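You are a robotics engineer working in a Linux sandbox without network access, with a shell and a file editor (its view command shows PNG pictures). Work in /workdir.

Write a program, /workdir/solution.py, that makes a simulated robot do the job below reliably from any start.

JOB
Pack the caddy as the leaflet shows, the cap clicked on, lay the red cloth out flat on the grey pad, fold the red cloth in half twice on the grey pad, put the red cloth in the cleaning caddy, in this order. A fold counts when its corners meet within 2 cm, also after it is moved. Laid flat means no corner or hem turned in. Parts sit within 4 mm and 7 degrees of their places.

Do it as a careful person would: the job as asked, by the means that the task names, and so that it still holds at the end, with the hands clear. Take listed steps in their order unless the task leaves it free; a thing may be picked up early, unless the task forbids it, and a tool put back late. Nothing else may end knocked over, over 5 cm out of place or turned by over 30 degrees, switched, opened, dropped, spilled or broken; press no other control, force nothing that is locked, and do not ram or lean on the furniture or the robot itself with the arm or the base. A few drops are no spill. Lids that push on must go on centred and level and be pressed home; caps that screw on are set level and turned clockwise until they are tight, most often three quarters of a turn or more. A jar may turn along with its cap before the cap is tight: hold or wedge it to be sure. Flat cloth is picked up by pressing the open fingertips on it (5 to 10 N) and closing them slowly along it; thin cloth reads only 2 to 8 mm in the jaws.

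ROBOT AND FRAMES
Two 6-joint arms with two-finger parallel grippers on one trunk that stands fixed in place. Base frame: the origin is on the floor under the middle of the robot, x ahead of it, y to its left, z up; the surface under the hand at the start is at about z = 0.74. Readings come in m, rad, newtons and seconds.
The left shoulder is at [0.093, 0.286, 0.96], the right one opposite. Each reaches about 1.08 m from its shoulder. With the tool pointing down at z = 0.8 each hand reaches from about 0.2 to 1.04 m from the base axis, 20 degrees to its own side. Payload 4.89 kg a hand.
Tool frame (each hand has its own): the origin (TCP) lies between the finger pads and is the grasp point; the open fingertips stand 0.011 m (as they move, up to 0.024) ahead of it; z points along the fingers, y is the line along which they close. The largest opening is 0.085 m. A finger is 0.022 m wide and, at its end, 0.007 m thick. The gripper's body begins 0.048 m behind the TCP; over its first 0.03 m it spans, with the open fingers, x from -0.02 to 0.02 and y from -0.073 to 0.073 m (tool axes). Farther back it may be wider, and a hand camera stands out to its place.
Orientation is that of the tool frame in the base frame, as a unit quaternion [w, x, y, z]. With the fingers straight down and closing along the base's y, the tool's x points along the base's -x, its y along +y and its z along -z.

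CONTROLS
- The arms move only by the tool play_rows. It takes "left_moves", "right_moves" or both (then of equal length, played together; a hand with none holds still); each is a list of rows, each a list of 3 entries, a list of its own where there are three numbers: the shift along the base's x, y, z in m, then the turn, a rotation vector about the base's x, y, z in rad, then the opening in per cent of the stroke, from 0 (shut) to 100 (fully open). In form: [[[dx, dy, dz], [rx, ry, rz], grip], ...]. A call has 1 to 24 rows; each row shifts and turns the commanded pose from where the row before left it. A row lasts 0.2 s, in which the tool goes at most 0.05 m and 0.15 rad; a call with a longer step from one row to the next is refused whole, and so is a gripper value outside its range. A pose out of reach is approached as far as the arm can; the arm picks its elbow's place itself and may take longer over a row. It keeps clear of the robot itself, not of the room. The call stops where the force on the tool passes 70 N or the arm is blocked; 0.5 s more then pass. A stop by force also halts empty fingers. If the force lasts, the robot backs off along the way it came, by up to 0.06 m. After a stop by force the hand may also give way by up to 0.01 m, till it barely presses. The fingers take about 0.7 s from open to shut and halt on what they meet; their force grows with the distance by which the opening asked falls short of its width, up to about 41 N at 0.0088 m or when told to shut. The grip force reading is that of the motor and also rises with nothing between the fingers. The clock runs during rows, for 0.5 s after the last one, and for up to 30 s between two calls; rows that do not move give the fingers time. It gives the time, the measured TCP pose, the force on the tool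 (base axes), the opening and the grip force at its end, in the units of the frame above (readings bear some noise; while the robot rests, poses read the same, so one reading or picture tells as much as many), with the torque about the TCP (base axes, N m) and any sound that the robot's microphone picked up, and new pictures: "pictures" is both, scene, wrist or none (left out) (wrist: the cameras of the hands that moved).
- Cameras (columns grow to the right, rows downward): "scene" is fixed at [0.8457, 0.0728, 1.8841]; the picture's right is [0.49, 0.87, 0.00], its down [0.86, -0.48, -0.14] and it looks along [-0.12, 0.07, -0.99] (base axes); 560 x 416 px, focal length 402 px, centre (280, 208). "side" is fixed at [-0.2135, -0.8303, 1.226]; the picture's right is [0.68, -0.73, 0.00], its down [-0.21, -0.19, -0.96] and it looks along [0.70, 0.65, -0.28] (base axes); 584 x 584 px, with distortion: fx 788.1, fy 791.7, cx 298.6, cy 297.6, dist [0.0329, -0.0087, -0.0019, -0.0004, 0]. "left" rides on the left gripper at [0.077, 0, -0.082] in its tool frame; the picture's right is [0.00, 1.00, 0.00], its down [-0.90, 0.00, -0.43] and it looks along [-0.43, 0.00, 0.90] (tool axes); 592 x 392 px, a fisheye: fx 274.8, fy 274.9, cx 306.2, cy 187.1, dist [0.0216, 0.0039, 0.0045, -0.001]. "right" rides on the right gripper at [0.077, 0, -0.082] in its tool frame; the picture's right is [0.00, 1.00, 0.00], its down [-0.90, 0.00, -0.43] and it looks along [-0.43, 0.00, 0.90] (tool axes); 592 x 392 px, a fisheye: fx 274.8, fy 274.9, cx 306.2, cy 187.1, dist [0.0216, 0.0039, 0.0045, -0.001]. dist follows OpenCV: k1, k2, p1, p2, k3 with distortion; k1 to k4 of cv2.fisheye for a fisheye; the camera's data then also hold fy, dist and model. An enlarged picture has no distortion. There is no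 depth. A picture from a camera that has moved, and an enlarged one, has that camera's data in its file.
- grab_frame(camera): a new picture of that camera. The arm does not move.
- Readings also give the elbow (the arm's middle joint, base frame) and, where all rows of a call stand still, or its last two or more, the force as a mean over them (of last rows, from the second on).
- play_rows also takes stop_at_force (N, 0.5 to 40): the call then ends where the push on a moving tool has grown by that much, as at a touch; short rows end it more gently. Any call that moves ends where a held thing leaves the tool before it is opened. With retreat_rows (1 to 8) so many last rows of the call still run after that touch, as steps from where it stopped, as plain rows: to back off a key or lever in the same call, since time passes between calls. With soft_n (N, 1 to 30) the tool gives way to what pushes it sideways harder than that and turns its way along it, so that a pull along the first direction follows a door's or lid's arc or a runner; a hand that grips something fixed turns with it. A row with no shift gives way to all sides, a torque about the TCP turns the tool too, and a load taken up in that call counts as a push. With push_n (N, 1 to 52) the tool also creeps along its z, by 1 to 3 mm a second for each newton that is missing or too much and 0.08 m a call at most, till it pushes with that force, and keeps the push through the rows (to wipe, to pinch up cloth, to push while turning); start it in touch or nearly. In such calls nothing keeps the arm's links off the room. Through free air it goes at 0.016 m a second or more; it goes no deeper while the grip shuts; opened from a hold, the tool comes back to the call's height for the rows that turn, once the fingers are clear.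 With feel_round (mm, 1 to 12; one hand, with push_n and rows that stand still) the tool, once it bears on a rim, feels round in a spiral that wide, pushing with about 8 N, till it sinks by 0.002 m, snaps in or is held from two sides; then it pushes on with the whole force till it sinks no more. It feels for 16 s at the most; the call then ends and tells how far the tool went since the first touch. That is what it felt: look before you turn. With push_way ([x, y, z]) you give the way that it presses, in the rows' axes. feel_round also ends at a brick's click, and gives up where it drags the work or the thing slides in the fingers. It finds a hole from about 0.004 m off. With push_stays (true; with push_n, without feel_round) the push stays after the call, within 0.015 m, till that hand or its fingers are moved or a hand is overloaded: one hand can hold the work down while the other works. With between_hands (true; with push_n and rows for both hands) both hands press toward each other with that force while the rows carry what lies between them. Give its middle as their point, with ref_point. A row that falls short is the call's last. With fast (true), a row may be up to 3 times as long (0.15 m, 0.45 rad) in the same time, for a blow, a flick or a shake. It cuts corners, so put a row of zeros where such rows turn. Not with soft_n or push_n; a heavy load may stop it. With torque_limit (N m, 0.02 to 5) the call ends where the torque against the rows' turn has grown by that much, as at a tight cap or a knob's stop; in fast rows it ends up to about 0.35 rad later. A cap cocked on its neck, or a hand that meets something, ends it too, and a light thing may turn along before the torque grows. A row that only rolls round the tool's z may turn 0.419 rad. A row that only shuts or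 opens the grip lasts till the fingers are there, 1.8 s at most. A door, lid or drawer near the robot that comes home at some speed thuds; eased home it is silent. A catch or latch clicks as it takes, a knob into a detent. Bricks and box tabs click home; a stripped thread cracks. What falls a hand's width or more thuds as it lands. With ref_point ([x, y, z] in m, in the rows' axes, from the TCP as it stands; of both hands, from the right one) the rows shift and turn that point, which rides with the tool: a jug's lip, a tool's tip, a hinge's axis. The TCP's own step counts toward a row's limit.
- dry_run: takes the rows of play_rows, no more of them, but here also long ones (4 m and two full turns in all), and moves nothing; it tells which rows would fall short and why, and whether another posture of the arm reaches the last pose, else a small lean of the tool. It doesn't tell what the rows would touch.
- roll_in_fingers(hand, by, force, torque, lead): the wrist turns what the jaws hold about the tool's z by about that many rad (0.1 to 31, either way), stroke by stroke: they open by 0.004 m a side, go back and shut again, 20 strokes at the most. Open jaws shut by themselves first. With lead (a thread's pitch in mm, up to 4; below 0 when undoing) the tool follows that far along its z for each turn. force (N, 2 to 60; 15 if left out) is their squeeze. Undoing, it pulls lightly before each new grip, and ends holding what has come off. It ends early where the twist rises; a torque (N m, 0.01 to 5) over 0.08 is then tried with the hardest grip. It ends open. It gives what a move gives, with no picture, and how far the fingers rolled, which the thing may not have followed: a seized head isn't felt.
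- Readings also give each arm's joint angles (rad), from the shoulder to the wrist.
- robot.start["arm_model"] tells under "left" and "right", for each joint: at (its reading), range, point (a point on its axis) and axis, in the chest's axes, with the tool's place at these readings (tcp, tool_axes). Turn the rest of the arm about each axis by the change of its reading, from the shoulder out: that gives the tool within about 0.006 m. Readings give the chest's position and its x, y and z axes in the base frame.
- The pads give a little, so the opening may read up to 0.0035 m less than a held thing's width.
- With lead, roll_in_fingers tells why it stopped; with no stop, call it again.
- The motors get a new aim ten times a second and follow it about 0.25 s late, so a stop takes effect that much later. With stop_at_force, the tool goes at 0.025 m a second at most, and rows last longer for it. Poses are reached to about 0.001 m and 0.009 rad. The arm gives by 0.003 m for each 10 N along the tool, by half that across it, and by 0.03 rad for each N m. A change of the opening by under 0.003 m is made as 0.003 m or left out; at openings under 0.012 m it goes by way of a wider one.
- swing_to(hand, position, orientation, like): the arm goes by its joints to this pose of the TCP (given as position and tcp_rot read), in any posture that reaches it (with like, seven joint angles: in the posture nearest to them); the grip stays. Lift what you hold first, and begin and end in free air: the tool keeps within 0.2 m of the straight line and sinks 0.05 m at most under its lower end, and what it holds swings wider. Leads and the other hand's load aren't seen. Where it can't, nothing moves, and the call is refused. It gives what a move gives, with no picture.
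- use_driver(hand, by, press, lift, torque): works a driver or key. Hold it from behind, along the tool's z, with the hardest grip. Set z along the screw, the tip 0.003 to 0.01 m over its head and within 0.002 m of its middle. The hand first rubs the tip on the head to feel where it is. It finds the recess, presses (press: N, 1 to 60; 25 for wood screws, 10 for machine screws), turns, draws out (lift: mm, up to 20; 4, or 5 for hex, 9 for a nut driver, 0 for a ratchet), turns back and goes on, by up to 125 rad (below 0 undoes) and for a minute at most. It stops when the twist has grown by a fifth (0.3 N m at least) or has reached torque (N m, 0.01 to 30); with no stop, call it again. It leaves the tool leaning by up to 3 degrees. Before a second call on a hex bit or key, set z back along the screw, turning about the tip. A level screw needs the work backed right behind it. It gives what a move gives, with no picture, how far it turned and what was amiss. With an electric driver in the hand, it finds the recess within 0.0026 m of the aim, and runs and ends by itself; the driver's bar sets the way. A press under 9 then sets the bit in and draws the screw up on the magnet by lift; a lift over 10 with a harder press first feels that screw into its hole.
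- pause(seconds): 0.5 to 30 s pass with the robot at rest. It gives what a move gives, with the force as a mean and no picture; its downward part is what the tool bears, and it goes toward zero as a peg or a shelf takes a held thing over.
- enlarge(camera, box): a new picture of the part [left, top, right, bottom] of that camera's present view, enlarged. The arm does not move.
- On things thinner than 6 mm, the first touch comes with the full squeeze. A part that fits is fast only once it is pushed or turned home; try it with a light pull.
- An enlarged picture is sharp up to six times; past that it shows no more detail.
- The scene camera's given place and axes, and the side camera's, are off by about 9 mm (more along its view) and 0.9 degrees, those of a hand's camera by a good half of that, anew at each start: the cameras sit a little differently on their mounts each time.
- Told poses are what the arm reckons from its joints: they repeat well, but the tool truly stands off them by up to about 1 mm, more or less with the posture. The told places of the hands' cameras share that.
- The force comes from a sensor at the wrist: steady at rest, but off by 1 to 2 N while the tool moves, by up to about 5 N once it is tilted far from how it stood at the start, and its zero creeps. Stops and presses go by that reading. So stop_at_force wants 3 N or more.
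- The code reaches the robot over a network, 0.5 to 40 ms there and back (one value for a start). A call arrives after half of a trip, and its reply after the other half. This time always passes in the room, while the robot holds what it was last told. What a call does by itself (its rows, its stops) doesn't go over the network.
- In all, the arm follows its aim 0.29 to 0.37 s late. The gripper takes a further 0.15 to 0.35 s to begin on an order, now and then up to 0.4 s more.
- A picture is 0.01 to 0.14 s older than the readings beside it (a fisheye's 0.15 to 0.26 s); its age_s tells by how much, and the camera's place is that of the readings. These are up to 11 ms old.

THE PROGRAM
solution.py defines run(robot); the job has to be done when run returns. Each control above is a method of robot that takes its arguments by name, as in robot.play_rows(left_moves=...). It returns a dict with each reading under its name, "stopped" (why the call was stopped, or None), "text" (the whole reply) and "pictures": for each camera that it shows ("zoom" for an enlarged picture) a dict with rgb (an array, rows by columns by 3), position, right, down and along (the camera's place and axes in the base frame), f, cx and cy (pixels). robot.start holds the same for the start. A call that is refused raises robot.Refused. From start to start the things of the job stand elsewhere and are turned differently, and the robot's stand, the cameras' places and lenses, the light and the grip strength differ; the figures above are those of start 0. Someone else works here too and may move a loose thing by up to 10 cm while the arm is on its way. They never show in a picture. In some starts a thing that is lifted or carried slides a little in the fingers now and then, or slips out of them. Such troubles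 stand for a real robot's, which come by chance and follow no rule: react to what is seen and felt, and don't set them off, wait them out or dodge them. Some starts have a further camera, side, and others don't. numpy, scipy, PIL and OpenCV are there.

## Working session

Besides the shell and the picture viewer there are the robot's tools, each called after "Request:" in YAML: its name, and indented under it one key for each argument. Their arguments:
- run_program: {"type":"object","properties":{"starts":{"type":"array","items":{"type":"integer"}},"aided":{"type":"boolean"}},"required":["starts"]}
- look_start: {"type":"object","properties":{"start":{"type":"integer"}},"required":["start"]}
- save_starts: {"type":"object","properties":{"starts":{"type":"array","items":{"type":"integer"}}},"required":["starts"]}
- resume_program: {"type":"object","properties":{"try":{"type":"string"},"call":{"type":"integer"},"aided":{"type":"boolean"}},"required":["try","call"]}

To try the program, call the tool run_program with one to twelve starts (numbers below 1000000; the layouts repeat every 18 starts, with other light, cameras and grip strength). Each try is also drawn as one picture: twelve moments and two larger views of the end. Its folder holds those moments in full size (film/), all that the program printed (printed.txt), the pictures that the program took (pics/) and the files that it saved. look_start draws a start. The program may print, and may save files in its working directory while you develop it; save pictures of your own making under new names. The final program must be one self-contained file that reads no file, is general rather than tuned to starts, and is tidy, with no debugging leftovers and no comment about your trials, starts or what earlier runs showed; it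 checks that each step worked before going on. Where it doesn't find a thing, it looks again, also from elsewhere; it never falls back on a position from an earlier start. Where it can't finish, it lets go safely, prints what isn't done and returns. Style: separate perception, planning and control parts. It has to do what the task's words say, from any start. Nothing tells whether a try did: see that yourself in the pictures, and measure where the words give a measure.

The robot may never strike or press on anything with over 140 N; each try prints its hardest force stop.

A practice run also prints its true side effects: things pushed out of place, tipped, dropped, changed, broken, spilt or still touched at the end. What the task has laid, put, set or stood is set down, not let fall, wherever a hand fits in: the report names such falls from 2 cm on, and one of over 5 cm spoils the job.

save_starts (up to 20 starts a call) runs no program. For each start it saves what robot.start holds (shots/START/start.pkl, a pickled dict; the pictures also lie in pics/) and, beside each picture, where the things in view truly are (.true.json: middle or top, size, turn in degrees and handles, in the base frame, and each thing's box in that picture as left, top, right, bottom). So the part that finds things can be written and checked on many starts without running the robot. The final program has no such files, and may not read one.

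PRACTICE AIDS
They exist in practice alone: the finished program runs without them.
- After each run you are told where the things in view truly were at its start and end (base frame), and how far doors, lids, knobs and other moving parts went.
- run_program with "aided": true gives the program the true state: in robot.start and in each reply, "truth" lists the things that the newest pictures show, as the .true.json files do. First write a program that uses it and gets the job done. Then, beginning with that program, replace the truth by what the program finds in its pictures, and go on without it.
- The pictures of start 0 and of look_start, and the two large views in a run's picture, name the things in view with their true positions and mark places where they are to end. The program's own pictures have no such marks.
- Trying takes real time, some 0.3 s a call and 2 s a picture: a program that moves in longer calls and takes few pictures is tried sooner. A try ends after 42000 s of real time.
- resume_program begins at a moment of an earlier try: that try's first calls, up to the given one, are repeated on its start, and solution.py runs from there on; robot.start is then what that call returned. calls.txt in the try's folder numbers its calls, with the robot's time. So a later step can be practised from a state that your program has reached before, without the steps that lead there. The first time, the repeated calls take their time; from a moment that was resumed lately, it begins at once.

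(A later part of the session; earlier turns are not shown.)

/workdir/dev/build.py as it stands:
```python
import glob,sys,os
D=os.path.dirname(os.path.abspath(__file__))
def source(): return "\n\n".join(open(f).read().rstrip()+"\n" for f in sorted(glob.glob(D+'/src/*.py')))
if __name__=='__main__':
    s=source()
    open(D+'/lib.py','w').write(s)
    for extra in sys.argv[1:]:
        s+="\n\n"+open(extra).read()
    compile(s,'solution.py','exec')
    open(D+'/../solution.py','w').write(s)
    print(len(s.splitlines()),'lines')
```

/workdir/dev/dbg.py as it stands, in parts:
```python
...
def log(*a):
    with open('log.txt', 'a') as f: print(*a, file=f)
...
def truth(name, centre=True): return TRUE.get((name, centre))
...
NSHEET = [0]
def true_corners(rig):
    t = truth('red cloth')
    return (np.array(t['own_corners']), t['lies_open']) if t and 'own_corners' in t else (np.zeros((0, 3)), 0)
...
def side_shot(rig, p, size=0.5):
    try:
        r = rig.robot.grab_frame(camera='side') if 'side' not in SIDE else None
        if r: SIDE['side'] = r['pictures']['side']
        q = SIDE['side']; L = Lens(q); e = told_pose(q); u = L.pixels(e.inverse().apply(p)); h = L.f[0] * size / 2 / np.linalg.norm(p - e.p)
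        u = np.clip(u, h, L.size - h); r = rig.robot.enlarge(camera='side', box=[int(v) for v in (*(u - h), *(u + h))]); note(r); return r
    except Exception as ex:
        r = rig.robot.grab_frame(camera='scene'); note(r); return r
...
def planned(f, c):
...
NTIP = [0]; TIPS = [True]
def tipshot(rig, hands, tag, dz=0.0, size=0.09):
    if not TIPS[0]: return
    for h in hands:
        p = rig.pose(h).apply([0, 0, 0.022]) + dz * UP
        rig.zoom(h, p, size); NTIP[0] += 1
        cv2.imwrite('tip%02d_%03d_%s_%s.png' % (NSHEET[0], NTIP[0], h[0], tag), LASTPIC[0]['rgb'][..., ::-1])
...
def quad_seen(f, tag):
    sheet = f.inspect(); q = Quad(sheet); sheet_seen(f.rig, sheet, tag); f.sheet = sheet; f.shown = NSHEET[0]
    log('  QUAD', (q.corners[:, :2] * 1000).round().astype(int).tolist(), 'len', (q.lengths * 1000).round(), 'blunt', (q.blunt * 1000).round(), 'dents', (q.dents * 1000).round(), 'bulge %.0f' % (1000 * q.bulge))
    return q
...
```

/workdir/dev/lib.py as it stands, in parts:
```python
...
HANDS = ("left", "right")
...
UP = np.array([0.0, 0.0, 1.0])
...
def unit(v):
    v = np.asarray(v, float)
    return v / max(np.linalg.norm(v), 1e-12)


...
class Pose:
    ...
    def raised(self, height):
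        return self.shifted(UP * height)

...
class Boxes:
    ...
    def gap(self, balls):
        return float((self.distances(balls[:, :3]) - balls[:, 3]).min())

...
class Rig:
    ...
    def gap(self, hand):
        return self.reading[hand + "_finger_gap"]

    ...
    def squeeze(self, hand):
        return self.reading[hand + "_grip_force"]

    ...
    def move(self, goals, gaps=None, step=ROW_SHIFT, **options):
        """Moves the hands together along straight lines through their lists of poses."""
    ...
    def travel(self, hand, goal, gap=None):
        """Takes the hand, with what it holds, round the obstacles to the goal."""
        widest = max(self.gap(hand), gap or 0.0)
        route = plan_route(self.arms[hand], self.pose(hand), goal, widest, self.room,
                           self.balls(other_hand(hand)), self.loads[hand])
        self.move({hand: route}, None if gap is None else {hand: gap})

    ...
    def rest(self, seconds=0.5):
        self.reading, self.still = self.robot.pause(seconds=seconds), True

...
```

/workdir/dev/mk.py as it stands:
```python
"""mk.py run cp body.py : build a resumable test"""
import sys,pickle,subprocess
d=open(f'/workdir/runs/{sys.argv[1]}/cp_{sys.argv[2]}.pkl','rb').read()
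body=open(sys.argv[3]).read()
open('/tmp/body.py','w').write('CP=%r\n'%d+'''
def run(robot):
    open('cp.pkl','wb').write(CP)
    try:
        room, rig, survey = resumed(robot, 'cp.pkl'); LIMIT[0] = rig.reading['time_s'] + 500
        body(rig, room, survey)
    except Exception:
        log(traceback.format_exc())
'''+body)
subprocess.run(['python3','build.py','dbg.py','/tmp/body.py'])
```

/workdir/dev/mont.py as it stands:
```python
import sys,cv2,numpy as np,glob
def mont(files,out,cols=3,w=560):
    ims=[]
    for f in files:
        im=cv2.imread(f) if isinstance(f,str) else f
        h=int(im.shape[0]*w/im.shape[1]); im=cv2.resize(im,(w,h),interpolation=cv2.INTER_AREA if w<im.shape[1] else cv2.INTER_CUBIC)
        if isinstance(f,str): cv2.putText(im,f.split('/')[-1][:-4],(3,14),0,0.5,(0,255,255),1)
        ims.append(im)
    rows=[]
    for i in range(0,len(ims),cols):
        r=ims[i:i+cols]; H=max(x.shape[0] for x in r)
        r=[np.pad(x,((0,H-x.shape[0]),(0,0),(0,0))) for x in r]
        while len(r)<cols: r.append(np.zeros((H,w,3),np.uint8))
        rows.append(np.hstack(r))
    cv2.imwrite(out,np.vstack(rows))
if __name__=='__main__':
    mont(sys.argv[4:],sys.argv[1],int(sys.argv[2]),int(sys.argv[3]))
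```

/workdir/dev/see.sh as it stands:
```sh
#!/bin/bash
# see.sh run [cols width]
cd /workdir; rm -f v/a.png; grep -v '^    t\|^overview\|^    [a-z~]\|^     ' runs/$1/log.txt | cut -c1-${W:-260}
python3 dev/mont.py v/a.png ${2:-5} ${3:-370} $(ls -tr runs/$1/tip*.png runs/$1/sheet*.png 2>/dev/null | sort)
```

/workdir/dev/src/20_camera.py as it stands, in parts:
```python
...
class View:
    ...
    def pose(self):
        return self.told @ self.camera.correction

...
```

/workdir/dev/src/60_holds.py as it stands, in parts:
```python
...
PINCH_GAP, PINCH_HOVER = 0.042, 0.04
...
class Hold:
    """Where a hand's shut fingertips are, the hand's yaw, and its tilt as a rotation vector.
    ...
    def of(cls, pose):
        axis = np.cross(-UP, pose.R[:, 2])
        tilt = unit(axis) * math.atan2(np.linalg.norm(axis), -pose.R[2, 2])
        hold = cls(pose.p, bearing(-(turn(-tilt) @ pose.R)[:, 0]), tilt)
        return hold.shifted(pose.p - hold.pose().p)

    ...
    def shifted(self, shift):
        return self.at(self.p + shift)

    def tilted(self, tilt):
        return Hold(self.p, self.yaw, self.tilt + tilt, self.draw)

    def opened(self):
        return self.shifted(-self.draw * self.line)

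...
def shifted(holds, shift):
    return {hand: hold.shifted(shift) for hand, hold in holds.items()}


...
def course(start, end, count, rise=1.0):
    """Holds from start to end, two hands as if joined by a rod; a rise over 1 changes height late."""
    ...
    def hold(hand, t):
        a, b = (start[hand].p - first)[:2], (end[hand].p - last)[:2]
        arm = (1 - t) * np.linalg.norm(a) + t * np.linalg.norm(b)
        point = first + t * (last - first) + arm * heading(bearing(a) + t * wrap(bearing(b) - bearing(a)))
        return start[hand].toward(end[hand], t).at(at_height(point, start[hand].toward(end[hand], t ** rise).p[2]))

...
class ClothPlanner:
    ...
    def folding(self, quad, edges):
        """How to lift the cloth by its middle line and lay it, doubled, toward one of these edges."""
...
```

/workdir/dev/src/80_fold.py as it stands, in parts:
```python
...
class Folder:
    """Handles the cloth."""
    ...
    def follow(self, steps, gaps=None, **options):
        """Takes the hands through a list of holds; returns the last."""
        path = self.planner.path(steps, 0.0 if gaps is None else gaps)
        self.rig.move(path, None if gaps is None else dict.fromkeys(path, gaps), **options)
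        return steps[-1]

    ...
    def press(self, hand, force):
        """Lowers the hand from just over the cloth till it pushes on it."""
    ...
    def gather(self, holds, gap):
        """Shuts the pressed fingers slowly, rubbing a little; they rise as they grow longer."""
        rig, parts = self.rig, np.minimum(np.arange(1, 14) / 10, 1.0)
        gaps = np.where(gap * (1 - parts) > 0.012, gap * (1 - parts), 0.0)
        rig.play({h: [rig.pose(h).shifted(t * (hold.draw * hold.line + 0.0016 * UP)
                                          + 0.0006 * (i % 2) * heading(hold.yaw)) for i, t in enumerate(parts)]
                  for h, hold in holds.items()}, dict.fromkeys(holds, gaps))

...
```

View /workdir/v/a.png

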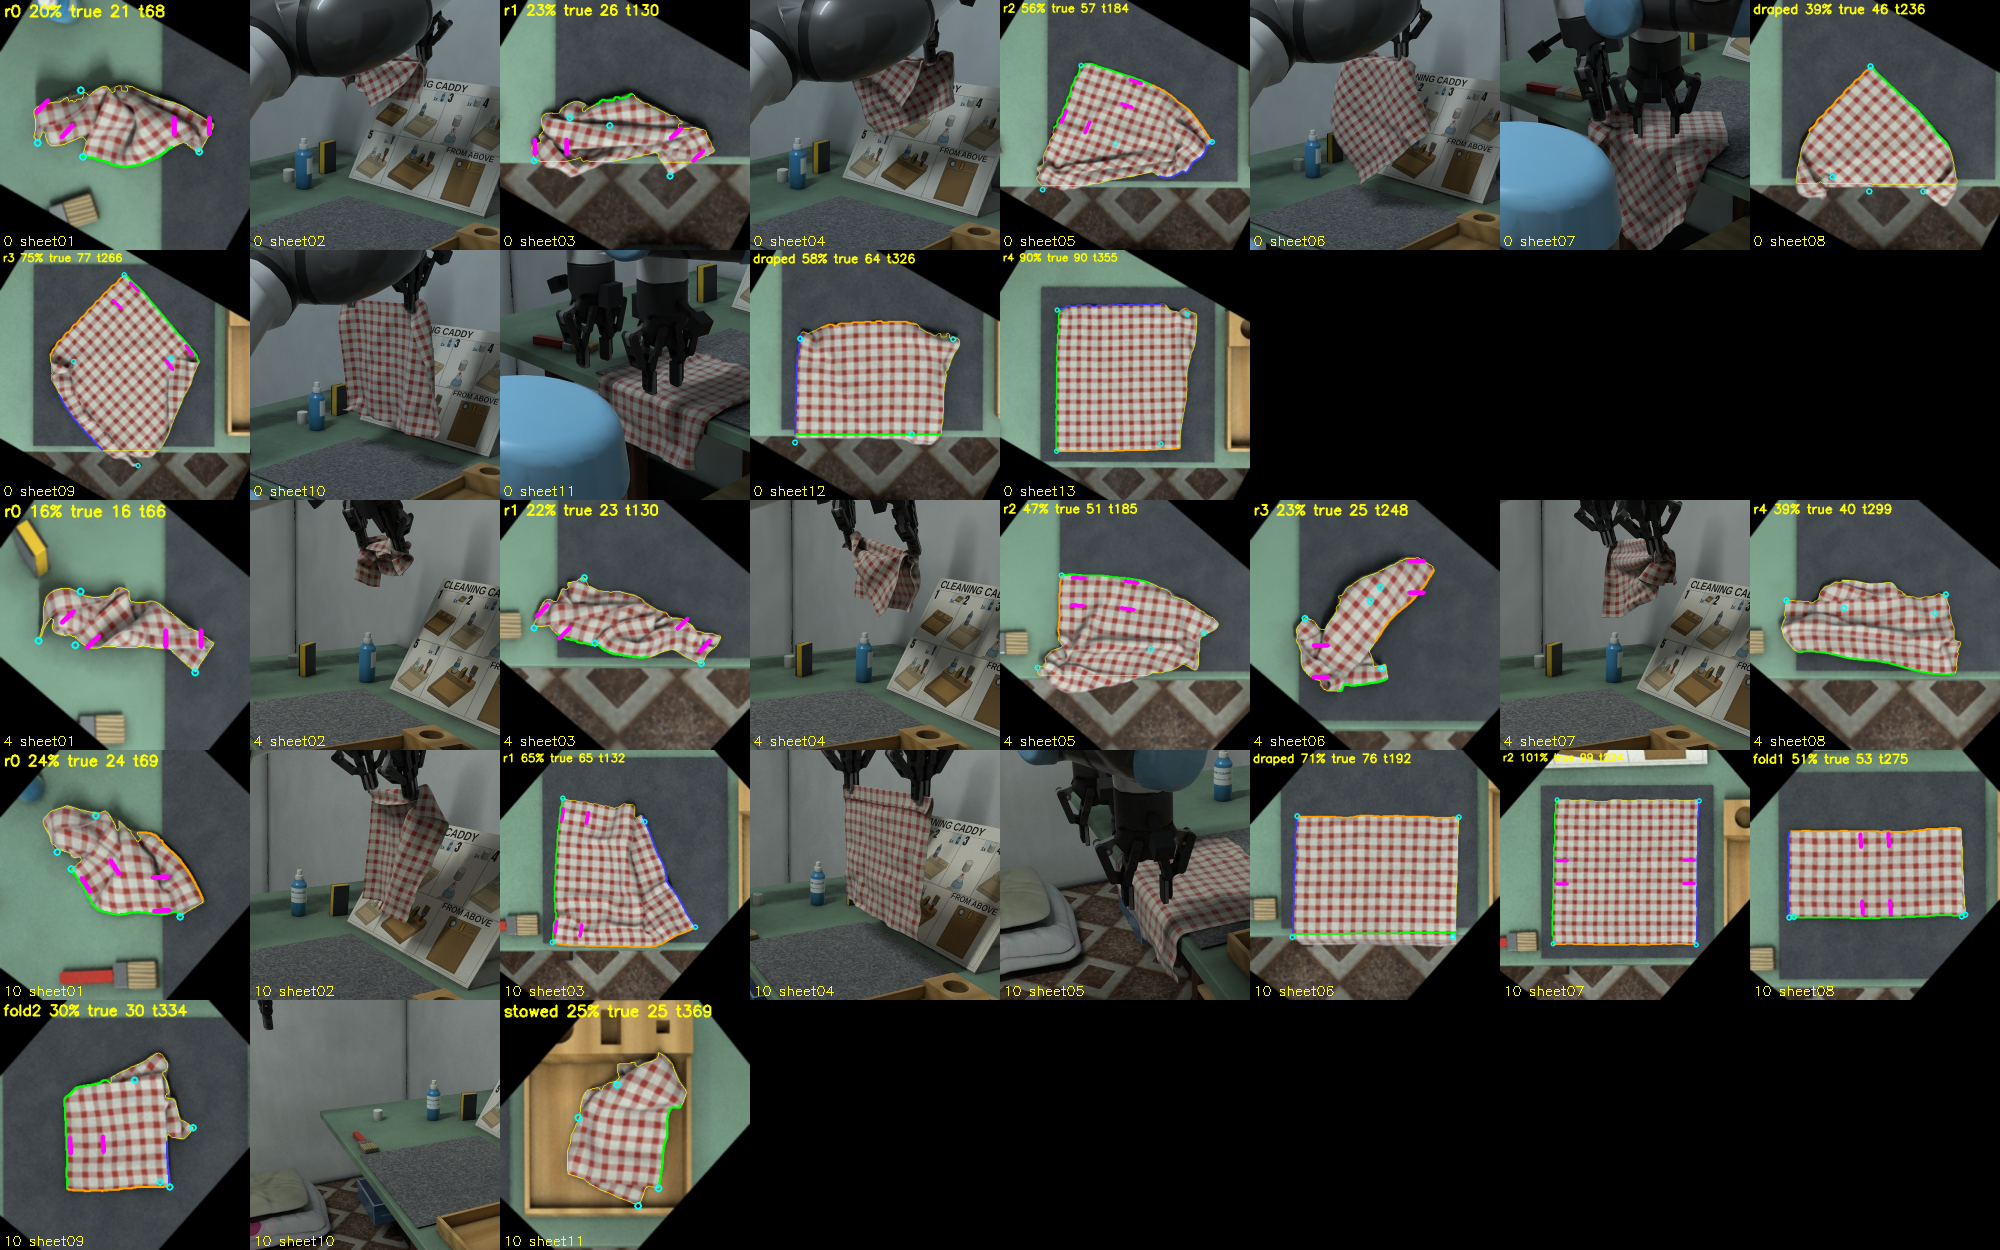

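```bash
cd /workdir/dev; cat >> dbg.py <<'E'
def shot(rig, tag, p=None, size=0.3):
    rig.rest(); r = side_shot(rig, rig.room.pad.p + 0.03 * UP if p is None else p, size); NTIP[0] += 1
    cv2.imwrite('tip%02d_%03d_side_%s.png' % (NSHEET[0], NTIP[0], tag), next(iter(r['pictures'].values()))['rgb'][..., ::-1])
    tc, o = true_corners(rig); log('  SHOT', tag, o, (tc * 1000).round().astype(int).tolist(), truth('red cloth').get('top_z'), ['%s gap %.1f gf %.0f' % (h[0], 1000 * rig.gap(h), rig.squeeze(h)) for h in HANDS])
E
cat > f1.py <<'E'
def one_pinch(f, hand, hold, gap, force):
    rig = f.rig; pose = hold.opened().pose(gap)
    rig.move({hand: pose.raised(0.004)}, step=0.01, stop_at_force=5.0)
    if force: f.press(hand, force)
    tipshot(rig, [hand], 'open', 0, 0.14)
    f.gather({hand: hold}, gap)
def body(rig, room, survey):
    f = Folder(rig, room, survey); q = quad_seen(f, 'fold1')
    carry = f.planner.folding(q, (0, 2)); planned(f, carry)
    A, B = 'right', 'left'; s = carry.start; across = unit(s[B].p - s[A].p)
    s[A] = s[A].shifted(-0.005 * across); s[B] = s[B].shifted(-0.008 * across).tilted(0.12 * np.cross(UP, across))
    rig.travel(A, s[A].pose(PINCH_GAP).raised(PINCH_HOVER), PINCH_GAP)
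    rig.travel(B, s[B].pose(0.06).raised(0.06), 0.06)
    one_pinch(f, A, s[A], PINCH_GAP, 7.0); tipshot(rig, [B, A], 'a0', -0.05, 0.2); shot(rig, 'a0')
    for h in (0.025, 0.05):
        rig.move({A: s[A].shifted(h * UP + h * h / 0.25 * across).pose()}, step=0.008); tipshot(rig, [B], 'a%d' % (h * 1000), -0.05, 0.2); shot(rig, 'a%d' % (h * 1000))
    one_pinch(f, B, s[B], 0.06, 3.0); tipshot(rig, [B], 'b0', 0, 0.14); shot(rig, 'b0')
    holds = {A: s[A].shifted(0.05 * UP), B: s[B].shifted(0.05 * UP)}
    f.follow(course({h: Hold.of(rig.pose(h)) for h in holds}, holds, 1)[-1:] if 0 else [holds], step=0.008); shot(rig, 'both')
    up = shifted(holds, 0.1 * UP); f.follow(course(holds, up, 6)); shot(rig, 'up', room.pad.p + 0.08 * UP)
E
python3 mk.py 027_start5 fold1 f1.py
```

```text
2698 lines
```

Request:
resume_program:
  try: "027_start5"
  call: 128
  aided: true

```text
start 5: the program ran to its end; ended at 336 s after 45 calls; force stops 0; side effects: cd cloth is still touched; picture: runs/028_start5/film.png
truly, at the start (base frame, m): mister bottle middle [0.967, 0.272, 0.803], turned -65.0 degrees; felt eraser middle [0.939, 0.184, 0.782], turned 85.0 degrees; dusting brush middle [0.707, 0.253, 0.748], turned -3.0 degrees; mister cap middle [0.895, 0.136, 0.756], turned 79.0 degrees; red cloth middle [0.798, 0.196, 0.758], its own corners [[0.782, 0.296, 0.741], [0.85, 0.235, 0.748], [0.751, 0.074, 0.745], [0.76, 0.241, 0.743]], 24% lying open; grey pad top [0.83, -0.085, 0.744], turned -90.0 degrees; cleaning caddy top [0.789, -0.395, 0.746], turned -90.0 degrees; cleaning caddy middle [0.82, -0.395, 0.761], turned -90.0 degrees
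truly, at the end (base frame, m): mister bottle middle [0.967, 0.272, 0.803], turned -65.0 degrees; felt eraser middle [0.939, 0.184, 0.782], turned 85.0 degrees; dusting brush middle [0.707, 0.253, 0.748], turned -3.0 degrees; mister cap middle [0.895, 0.135, 0.756], turned 81.0 degrees; red cloth middle [0.829, -0.07, 0.842], its own corners [[0.849, 0.002, 0.787], [0.827, 0.004, 0.79], [0.839, -0.009, 0.763], [0.86, -0.021, 0.78]], 10% lying open; grey pad top [0.83, -0.085, 0.744], turned -90.0 degrees; cleaning caddy top [0.789, -0.395, 0.746], turned -90.0 degrees; cleaning caddy middle [0.82, -0.395, 0.761], turned -90.0 degrees; caddy leaflet middle [1.164, -0.145, 0.873], turned -79.0 degrees
```

```bash
cd /workdir; dev/see.sh 028_start5 5 380
```

```text
SHEET 1 fold1 area 0.515 true 0.51 [[979, -5, 746], [683, -4, 745], [677, -9, 745], [974, -5, 745]] hems ['310/291', '297/278', '150/140', '152/120'] t270 real 1196
  QUAD [[978, -154], [982, -5], [677, -2], [681, -151]] len [148. 306. 149. 297.] blunt [2. 3. 9. 2.] dents [2. 6. 6. 1.] bulge 2
  PLAN cost 0.1 way [-1.  0.  0.]  l [ 0.83  -0.021  0.746] yaw -1.57 lean 0.09 draw 0 -> [ 0.768 -0.018  0.75 ] swing -0.00 lean 0.09 r [ 0.83  -0.135  0.746] yaw -4.71 lean 0.09 draw -0 -> [ 0.768 -0.133  0.75 ] swing -0.00 lean 0.09
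  press right F 7.7 off 19 z 0.7466
  SHOT a0 0.49 [[979, -20, 745], [685, -22, 746], [679, -27, 746], [974, -19, 745]] 0.765 ['l gap 60.5 gf 0', 'r gap 4.8 gf 7']
  SHOT a25 0.48 [[978, -23, 745], [685, -22, 746], [679, -28, 746], [973, -21, 745]] 0.783 ['l gap 60.5 gf 0', 'r gap 4.8 gf 5']
  SHOT a50 0.44 [[975, -33, 746], [688, -32, 746], [683, -38, 746], [971, -31, 745]] 0.811 ['l gap 60.5 gf 0', 'r gap 4.8 gf 5']
  press left F 3.3 off -11 z 0.7492
  SHOT b0 0.4 [[950, -18, 746], [714, -19, 746], [703, -25, 746], [947, -18, 745]] 0.811 ['l gap 4.4 gf 14', 'r gap 4.4 gf 6']
  SHOT both 0.35 [[933, -5, 746], [725, -11, 746], [711, -18, 746], [930, -6, 745]] 0.822 ['l gap 4.4 gf 14', 'r gap 4.4 gf 6']
  SHOT up 0.1 [[849, 2, 787], [827, 4, 790], [839, -9, 763], [860, -21, 780]] 0.925 ['l gap 4.4 gf 14', 'r gap 4.4 gf 6']
```

View /workdir/v/a.png

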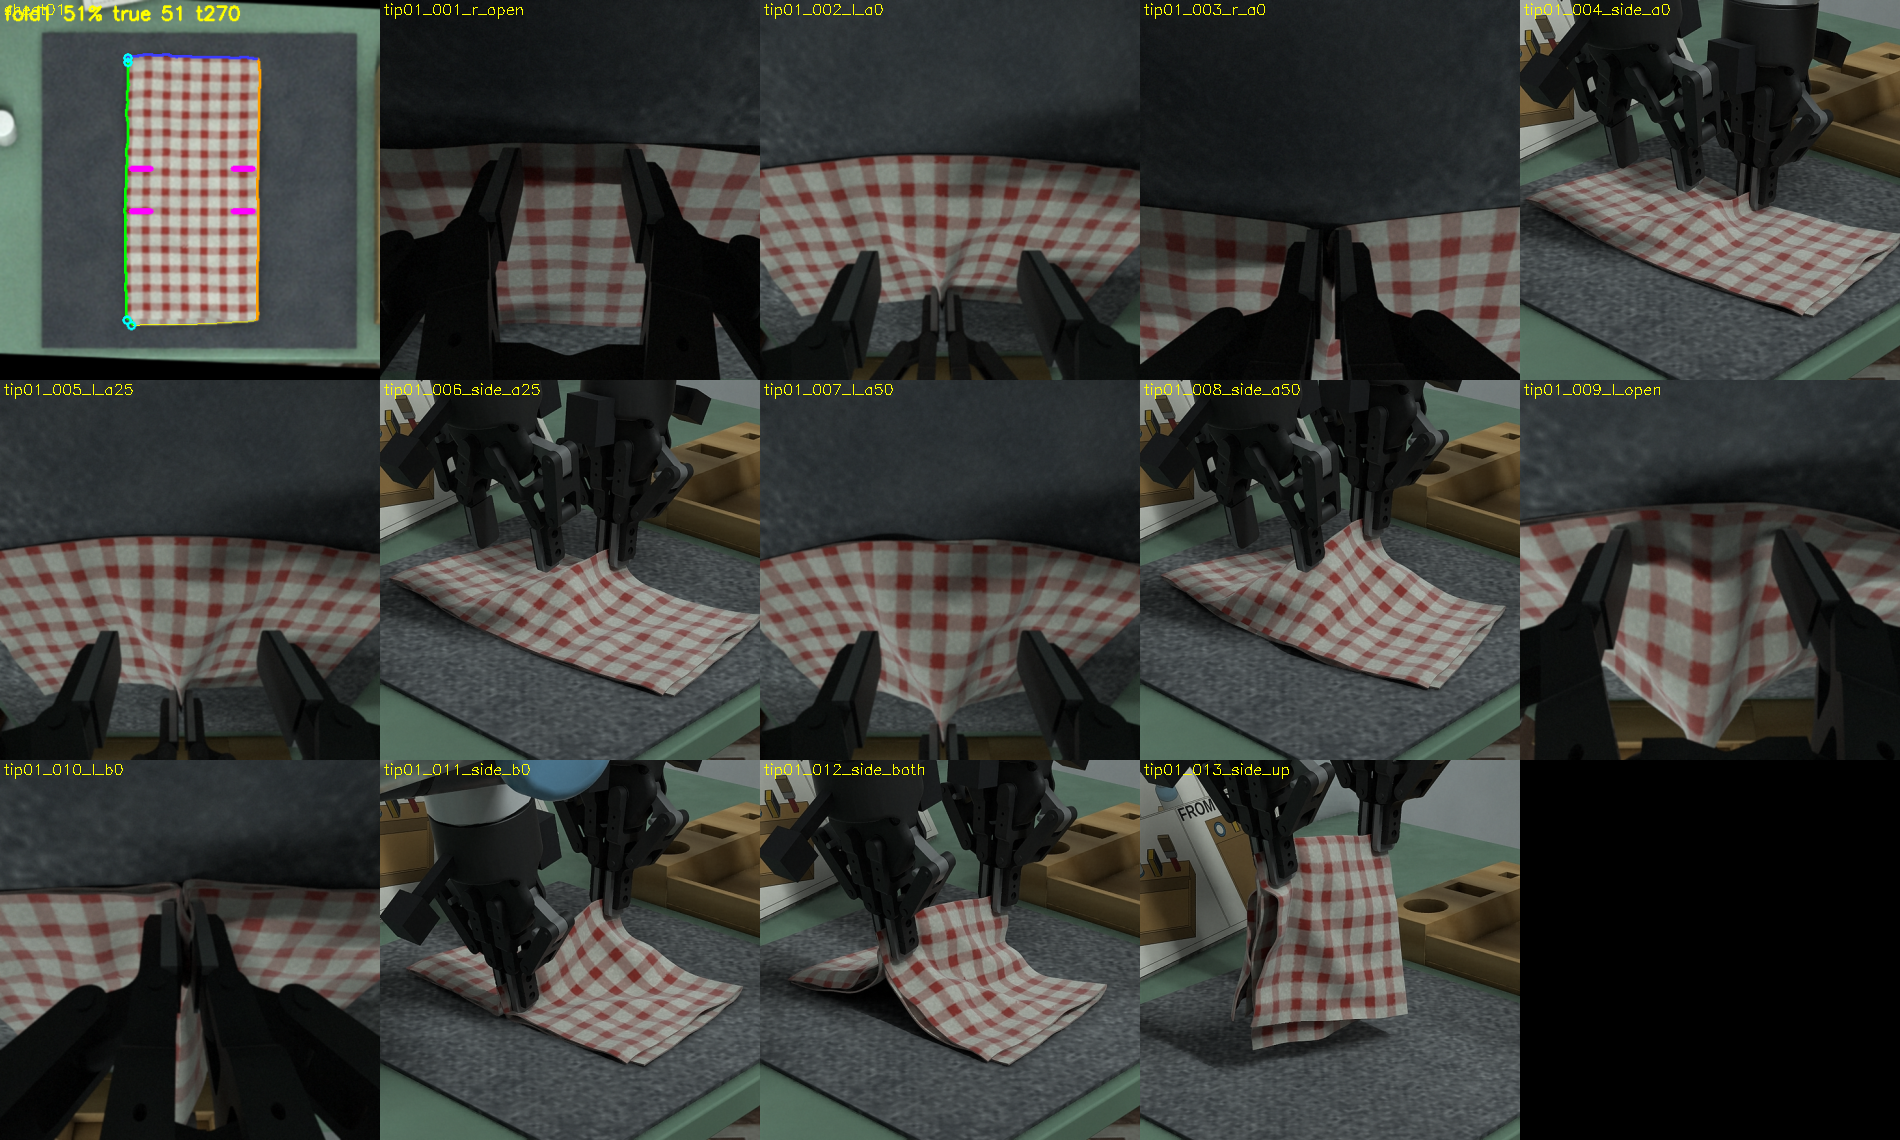

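```bash
cd /workdir; for s in 3 4; do grep -B4 -A5 -m1 "TROUBLE" runs/027_start$s/log.txt | cut -c1-270; echo; done; grep -B6 -A3 "TROUBLE the cloth has" runs/027_start4/log.txt | cut -c1-250; cat dev/t_hem.py; grep -h -B2 -A3 "TROUBLE" runs/026_start{0,8}/log.txt | cut -c1-250
```

```text
  HUNG span 0.171 l gap 2.1 gf 34 corner3 in tool [ 10. -31.  14.] r gap 2.3 gf 34 corner2 in tool [51. 41. 11.] [array([-1.4, -1.4, -0.7]), array([0.8, 2.9, 0.2])]
    t110.2 24  l [0.6439 0.1019 0.7743] gap 2.1 gf 34 F [ 3.  -1.4  7.9] r [ 0.6441 -0.0765  0.7743] gap 2.3 gf 34 F [2.7 0.6 5.3]  
    t114.3 8  l [0.6318 0.1082 0.769 ] gap 43.2 gf 2 F [ 2.6 -0.9  8.1] r [ 0.6317 -0.0844  0.7676] gap 47.6 gf 3 F [ 0.2 -0.6  7.6]  
    t115.1 1  l [0.6312 0.109  0.8041] gap 42.1 gf 0 F [ 1.  -0.7 -0.4] r [ 0.6335 -0.0851  0.8056] gap 41.6 gf 0 F [ 0.  -0.9 -0.7] STOP stopped in row 1 (right hand): the held thing left the tool; the commanded pose is now the measured one 
TROUBLE stopped in row 1 (right hand): the held thing left the tool; the commanded pose is now the measured one
    t115.9 1  l [0.631  0.1087 0.8044] gap 42.1 gf 0 F [ 0.7 -1.3 -0.4]  
    t116.9 2  l [0.6308 0.1087 0.8541] gap 42.1 gf 0 F [ 1.3 -1.1 -0.2]  
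    t121.8 21  l [0.4503 0.4994 1.0491] gap 42.1 gf 0 F [ 0.9 -0.3  0.3]  
    t122.6 1  r [ 0.6335 -0.0847  0.806 ] gap 42.1 gf 0 F [ 0.4 -1.  -0.4]  
    t123.6 2  r [ 0.633  -0.0857  0.8555] gap 42.1 gf 0 F [ 0.3 -0.9 -0.7]  

  HUNG span 0.137 l gap 4.0 gf 23 corner3 in tool [ -3.  -2. -10.] r gap 3.2 gf 24 corner2 in tool [-32.  22.  33.] [array([ 1.4, -1.6, -0.2]), array([-1.2, -0.1,  0.5])]
    t109.6 24  l [0.6098 0.1526 0.7727] gap 4.0 gf 24 F [ 1.6 -1.1  2.7] r [0.6263 0.0118 0.7782] gap 3.2 gf 24 F [ 2.1  1.9 10.8]  
    t113.6 8  l [0.6203 0.1641 0.7701] gap 42.0 gf 0 F [ 0.2 -0.4  1. ] r [ 0.6252 -0.0077  0.7686] gap 44.9 gf 3 F [ 0.   3.9 12.2]  
    t114.6 1  l [0.6206 0.1642 0.8099] gap 42.4 gf 0 F [0.6 0.1 0.5] r [ 0.626  -0.0111  0.8033] gap 40.8 gf 0 F [-0.3  0.7 -0.9] STOP stopped in row 1 (right hand): the held thing left the tool; the commanded pose is now the measured one 
TROUBLE stopped in row 1 (right hand): the held thing left the tool; the commanded pose is now the measured one
    t115.4 1  l [0.6207 0.1642 0.8099] gap 42.4 gf 0 F [0.5 0.1 0.6]  
    t116.5 2  l [0.6205 0.1645 0.8606] gap 42.4 gf 0 F [ 0.3 -0.1 -0.2]  
    t119.5 12  l [0.4502 0.5003 1.0491] gap 42.0 gf 0 F [ 0.5 -0.3  0.1]  
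    t120.4 1  r [ 0.626  -0.0108  0.8033] gap 40.8 gf 0 F [ 0.   0.5 -0.4]  
    t121.4 2  r [ 0.6258 -0.0108  0.8527] gap 40.8 gf 0 F [-0.1 -0.4 -0.7]  

    t206.7 6 {'push_n': 7.0} r [0.7324 0.0661 0.7701] gap 42.4 gf 1 F [-0.5 -1.7  7.3]  
  press right F 7.3 off 1 z 0.7493
    t217.7 13  l [0.7409 0.1652 0.7704] gap 3.6 gf 3 F [ 0.6 -1.4  4.9] r [0.731  0.0675 0.7724] gap 2.9 gf 8 F [-0.9  0.8  6.7]  
    t219.1 4  l [0.7403 0.165  0.7863] gap 1.6 gf 24 F [ 0.2 -0.8  0.5] r [0.7303 0.0667 0.7866] gap 2.3 gf 7 F [-0.6 -0.6 -2. ]  
  PINCHED ['l gap 1.6 gf 24', 'r gap 2.3 gf 7']
    t224.3 21  l [0.9275 0.1215 1.107 ] gap 0.8 gf 24 F [ 0.9 -0.1  0.2] r [0.9232 0.0258 1.1057] gap 2.3 gf 7 F [-1.2 -1.7 -0.8]  
TROUBLE the cloth has slipped from the fingers
    t225.8 1  l [0.9275 0.1214 1.107 ] gap 30.0 gf 0 F [0.6 0.  0.4]  
    t226.8 2  l [0.8998 0.1311 1.1565] gap 30.0 gf 0 F [ 1.4 -1.1 -0.2]  
    t230.9 17  l [0.4485 0.4999 1.0494] gap 30.0 gf 0 F [ 1.1 -0.5  0. ]  
from tools import *
def rebuild(d):
    S=Sheet.__new__(Sheet); n=d['rgb'].shape[0]
    S.plan=Plan(np.array([*(d['origin']+(n-1)*0.0005),d['z']]),n*0.001,0.001); S.rgb=d['rgb'].astype(np.float32); S.seen=d['seen']; S.colours=Colours(S.rgb)
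    S.mask=S.segment(); S.area=S.mask.sum()*1e-6
    contour=cv2.findContours(S.mask,cv2.RETR_EXTERNAL,cv2.CHAIN_APPROX_NONE)[0][0]
    S.outline=S.evenly(S.plan.point(contour[:,0])); return S
def picture(S,txt,crop=60):
    im=np.clip(S.rgb*200/np.percentile(S.rgb[S.mask>0],95),0,255).astype(np.uint8).copy(); H=S.hems()
    for e,col in zip(H,[(0,255,0),(255,255,0),(60,60,255),(255,0,255),(255,0,255)]):
        cv2.polylines(im,[S.plan.cell(e.line).round().astype(np.int32)],False,col,2)
    im=np.ascontiguousarray(im.transpose(1,0,2)[::-1,::-1][crop:-crop,crop:-crop]); cv2.putText(im,txt+' '+' '.join('%.0f/%.0f'%(1000*e.length,1000*e.merit) for e in H[:3]),(5,20),0,0.5,(255,255,0),2); return im
if __name__=='__main__':
    D=pickle.load(open('t/sheets0.pkl','rb'))
    show([picture(rebuild(D[i][2]),str(i)) for i in (0,1,2,4,5,6,10,24,25,26,27,12,13,14,16,17,19,20,21,22)],5,340)
    t117.4 8  l [0.935  0.1984 0.7663] gap 44.4 gf 4 F [ 0.4 -4.3  8.8] r [ 0.9289 -0.0369  0.7703] gap 42.9 gf 2 F [-0.4  4.7  6.2]  
    t118.4 1  l [0.9338 0.2017 0.8027] gap 42.0 gf 0 F [0.  0.4 0.4] r [ 0.9288 -0.041   0.8045] gap 42.3 gf 0 F [-0.3  0.7  0.4] STOP stopped in row 1 (left hand): the held thing left the tool; the commanded pose is now the measured one 
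TROUBLE stopped in row 1 (left hand): the held thing left the tool; the commanded pose is now the measured one
    t119.3 1  l [0.9338 0.2017 0.8024] gap 42.0 gf 0 F [0.  0.7 0.1]  
    t120.4 2  l [0.9338 0.2018 0.8529] gap 42.0 gf 0 F [0.3 1.  0. ]  
    t125.2 16  l [0.4511 0.5001 1.0491] gap 42.0 gf 0 F [0.6 1.1 0.1]  
--
  PINCHED ['l gap 2.5 gf 4', 'r gap 1.5 gf 34']
    t384.6 21  l [0.9475 0.0677 1.1051] gap 2.5 gf 5 F [ 0.6 -1.6  0. ] r [ 0.9484 -0.0927  1.1061] gap 1.1 gf 33 F [-0.1 -0.7  0.8]  
TROUBLE the cloth has slipped from the fingers
    t386.1 1  r [ 0.9487 -0.0925  1.1059] gap 30.4 gf 0 F [0.2 0.3 0.8]  
    t387.3 2  r [ 0.9203 -0.1031  1.1557] gap 30.4 gf 0 F [-0.1 -0.1  0.4]  
    t392.6 23  r [ 0.4509 -0.5004  1.0496] gap 30.4 gf 0 F [1.1 0.  0.6]  
```

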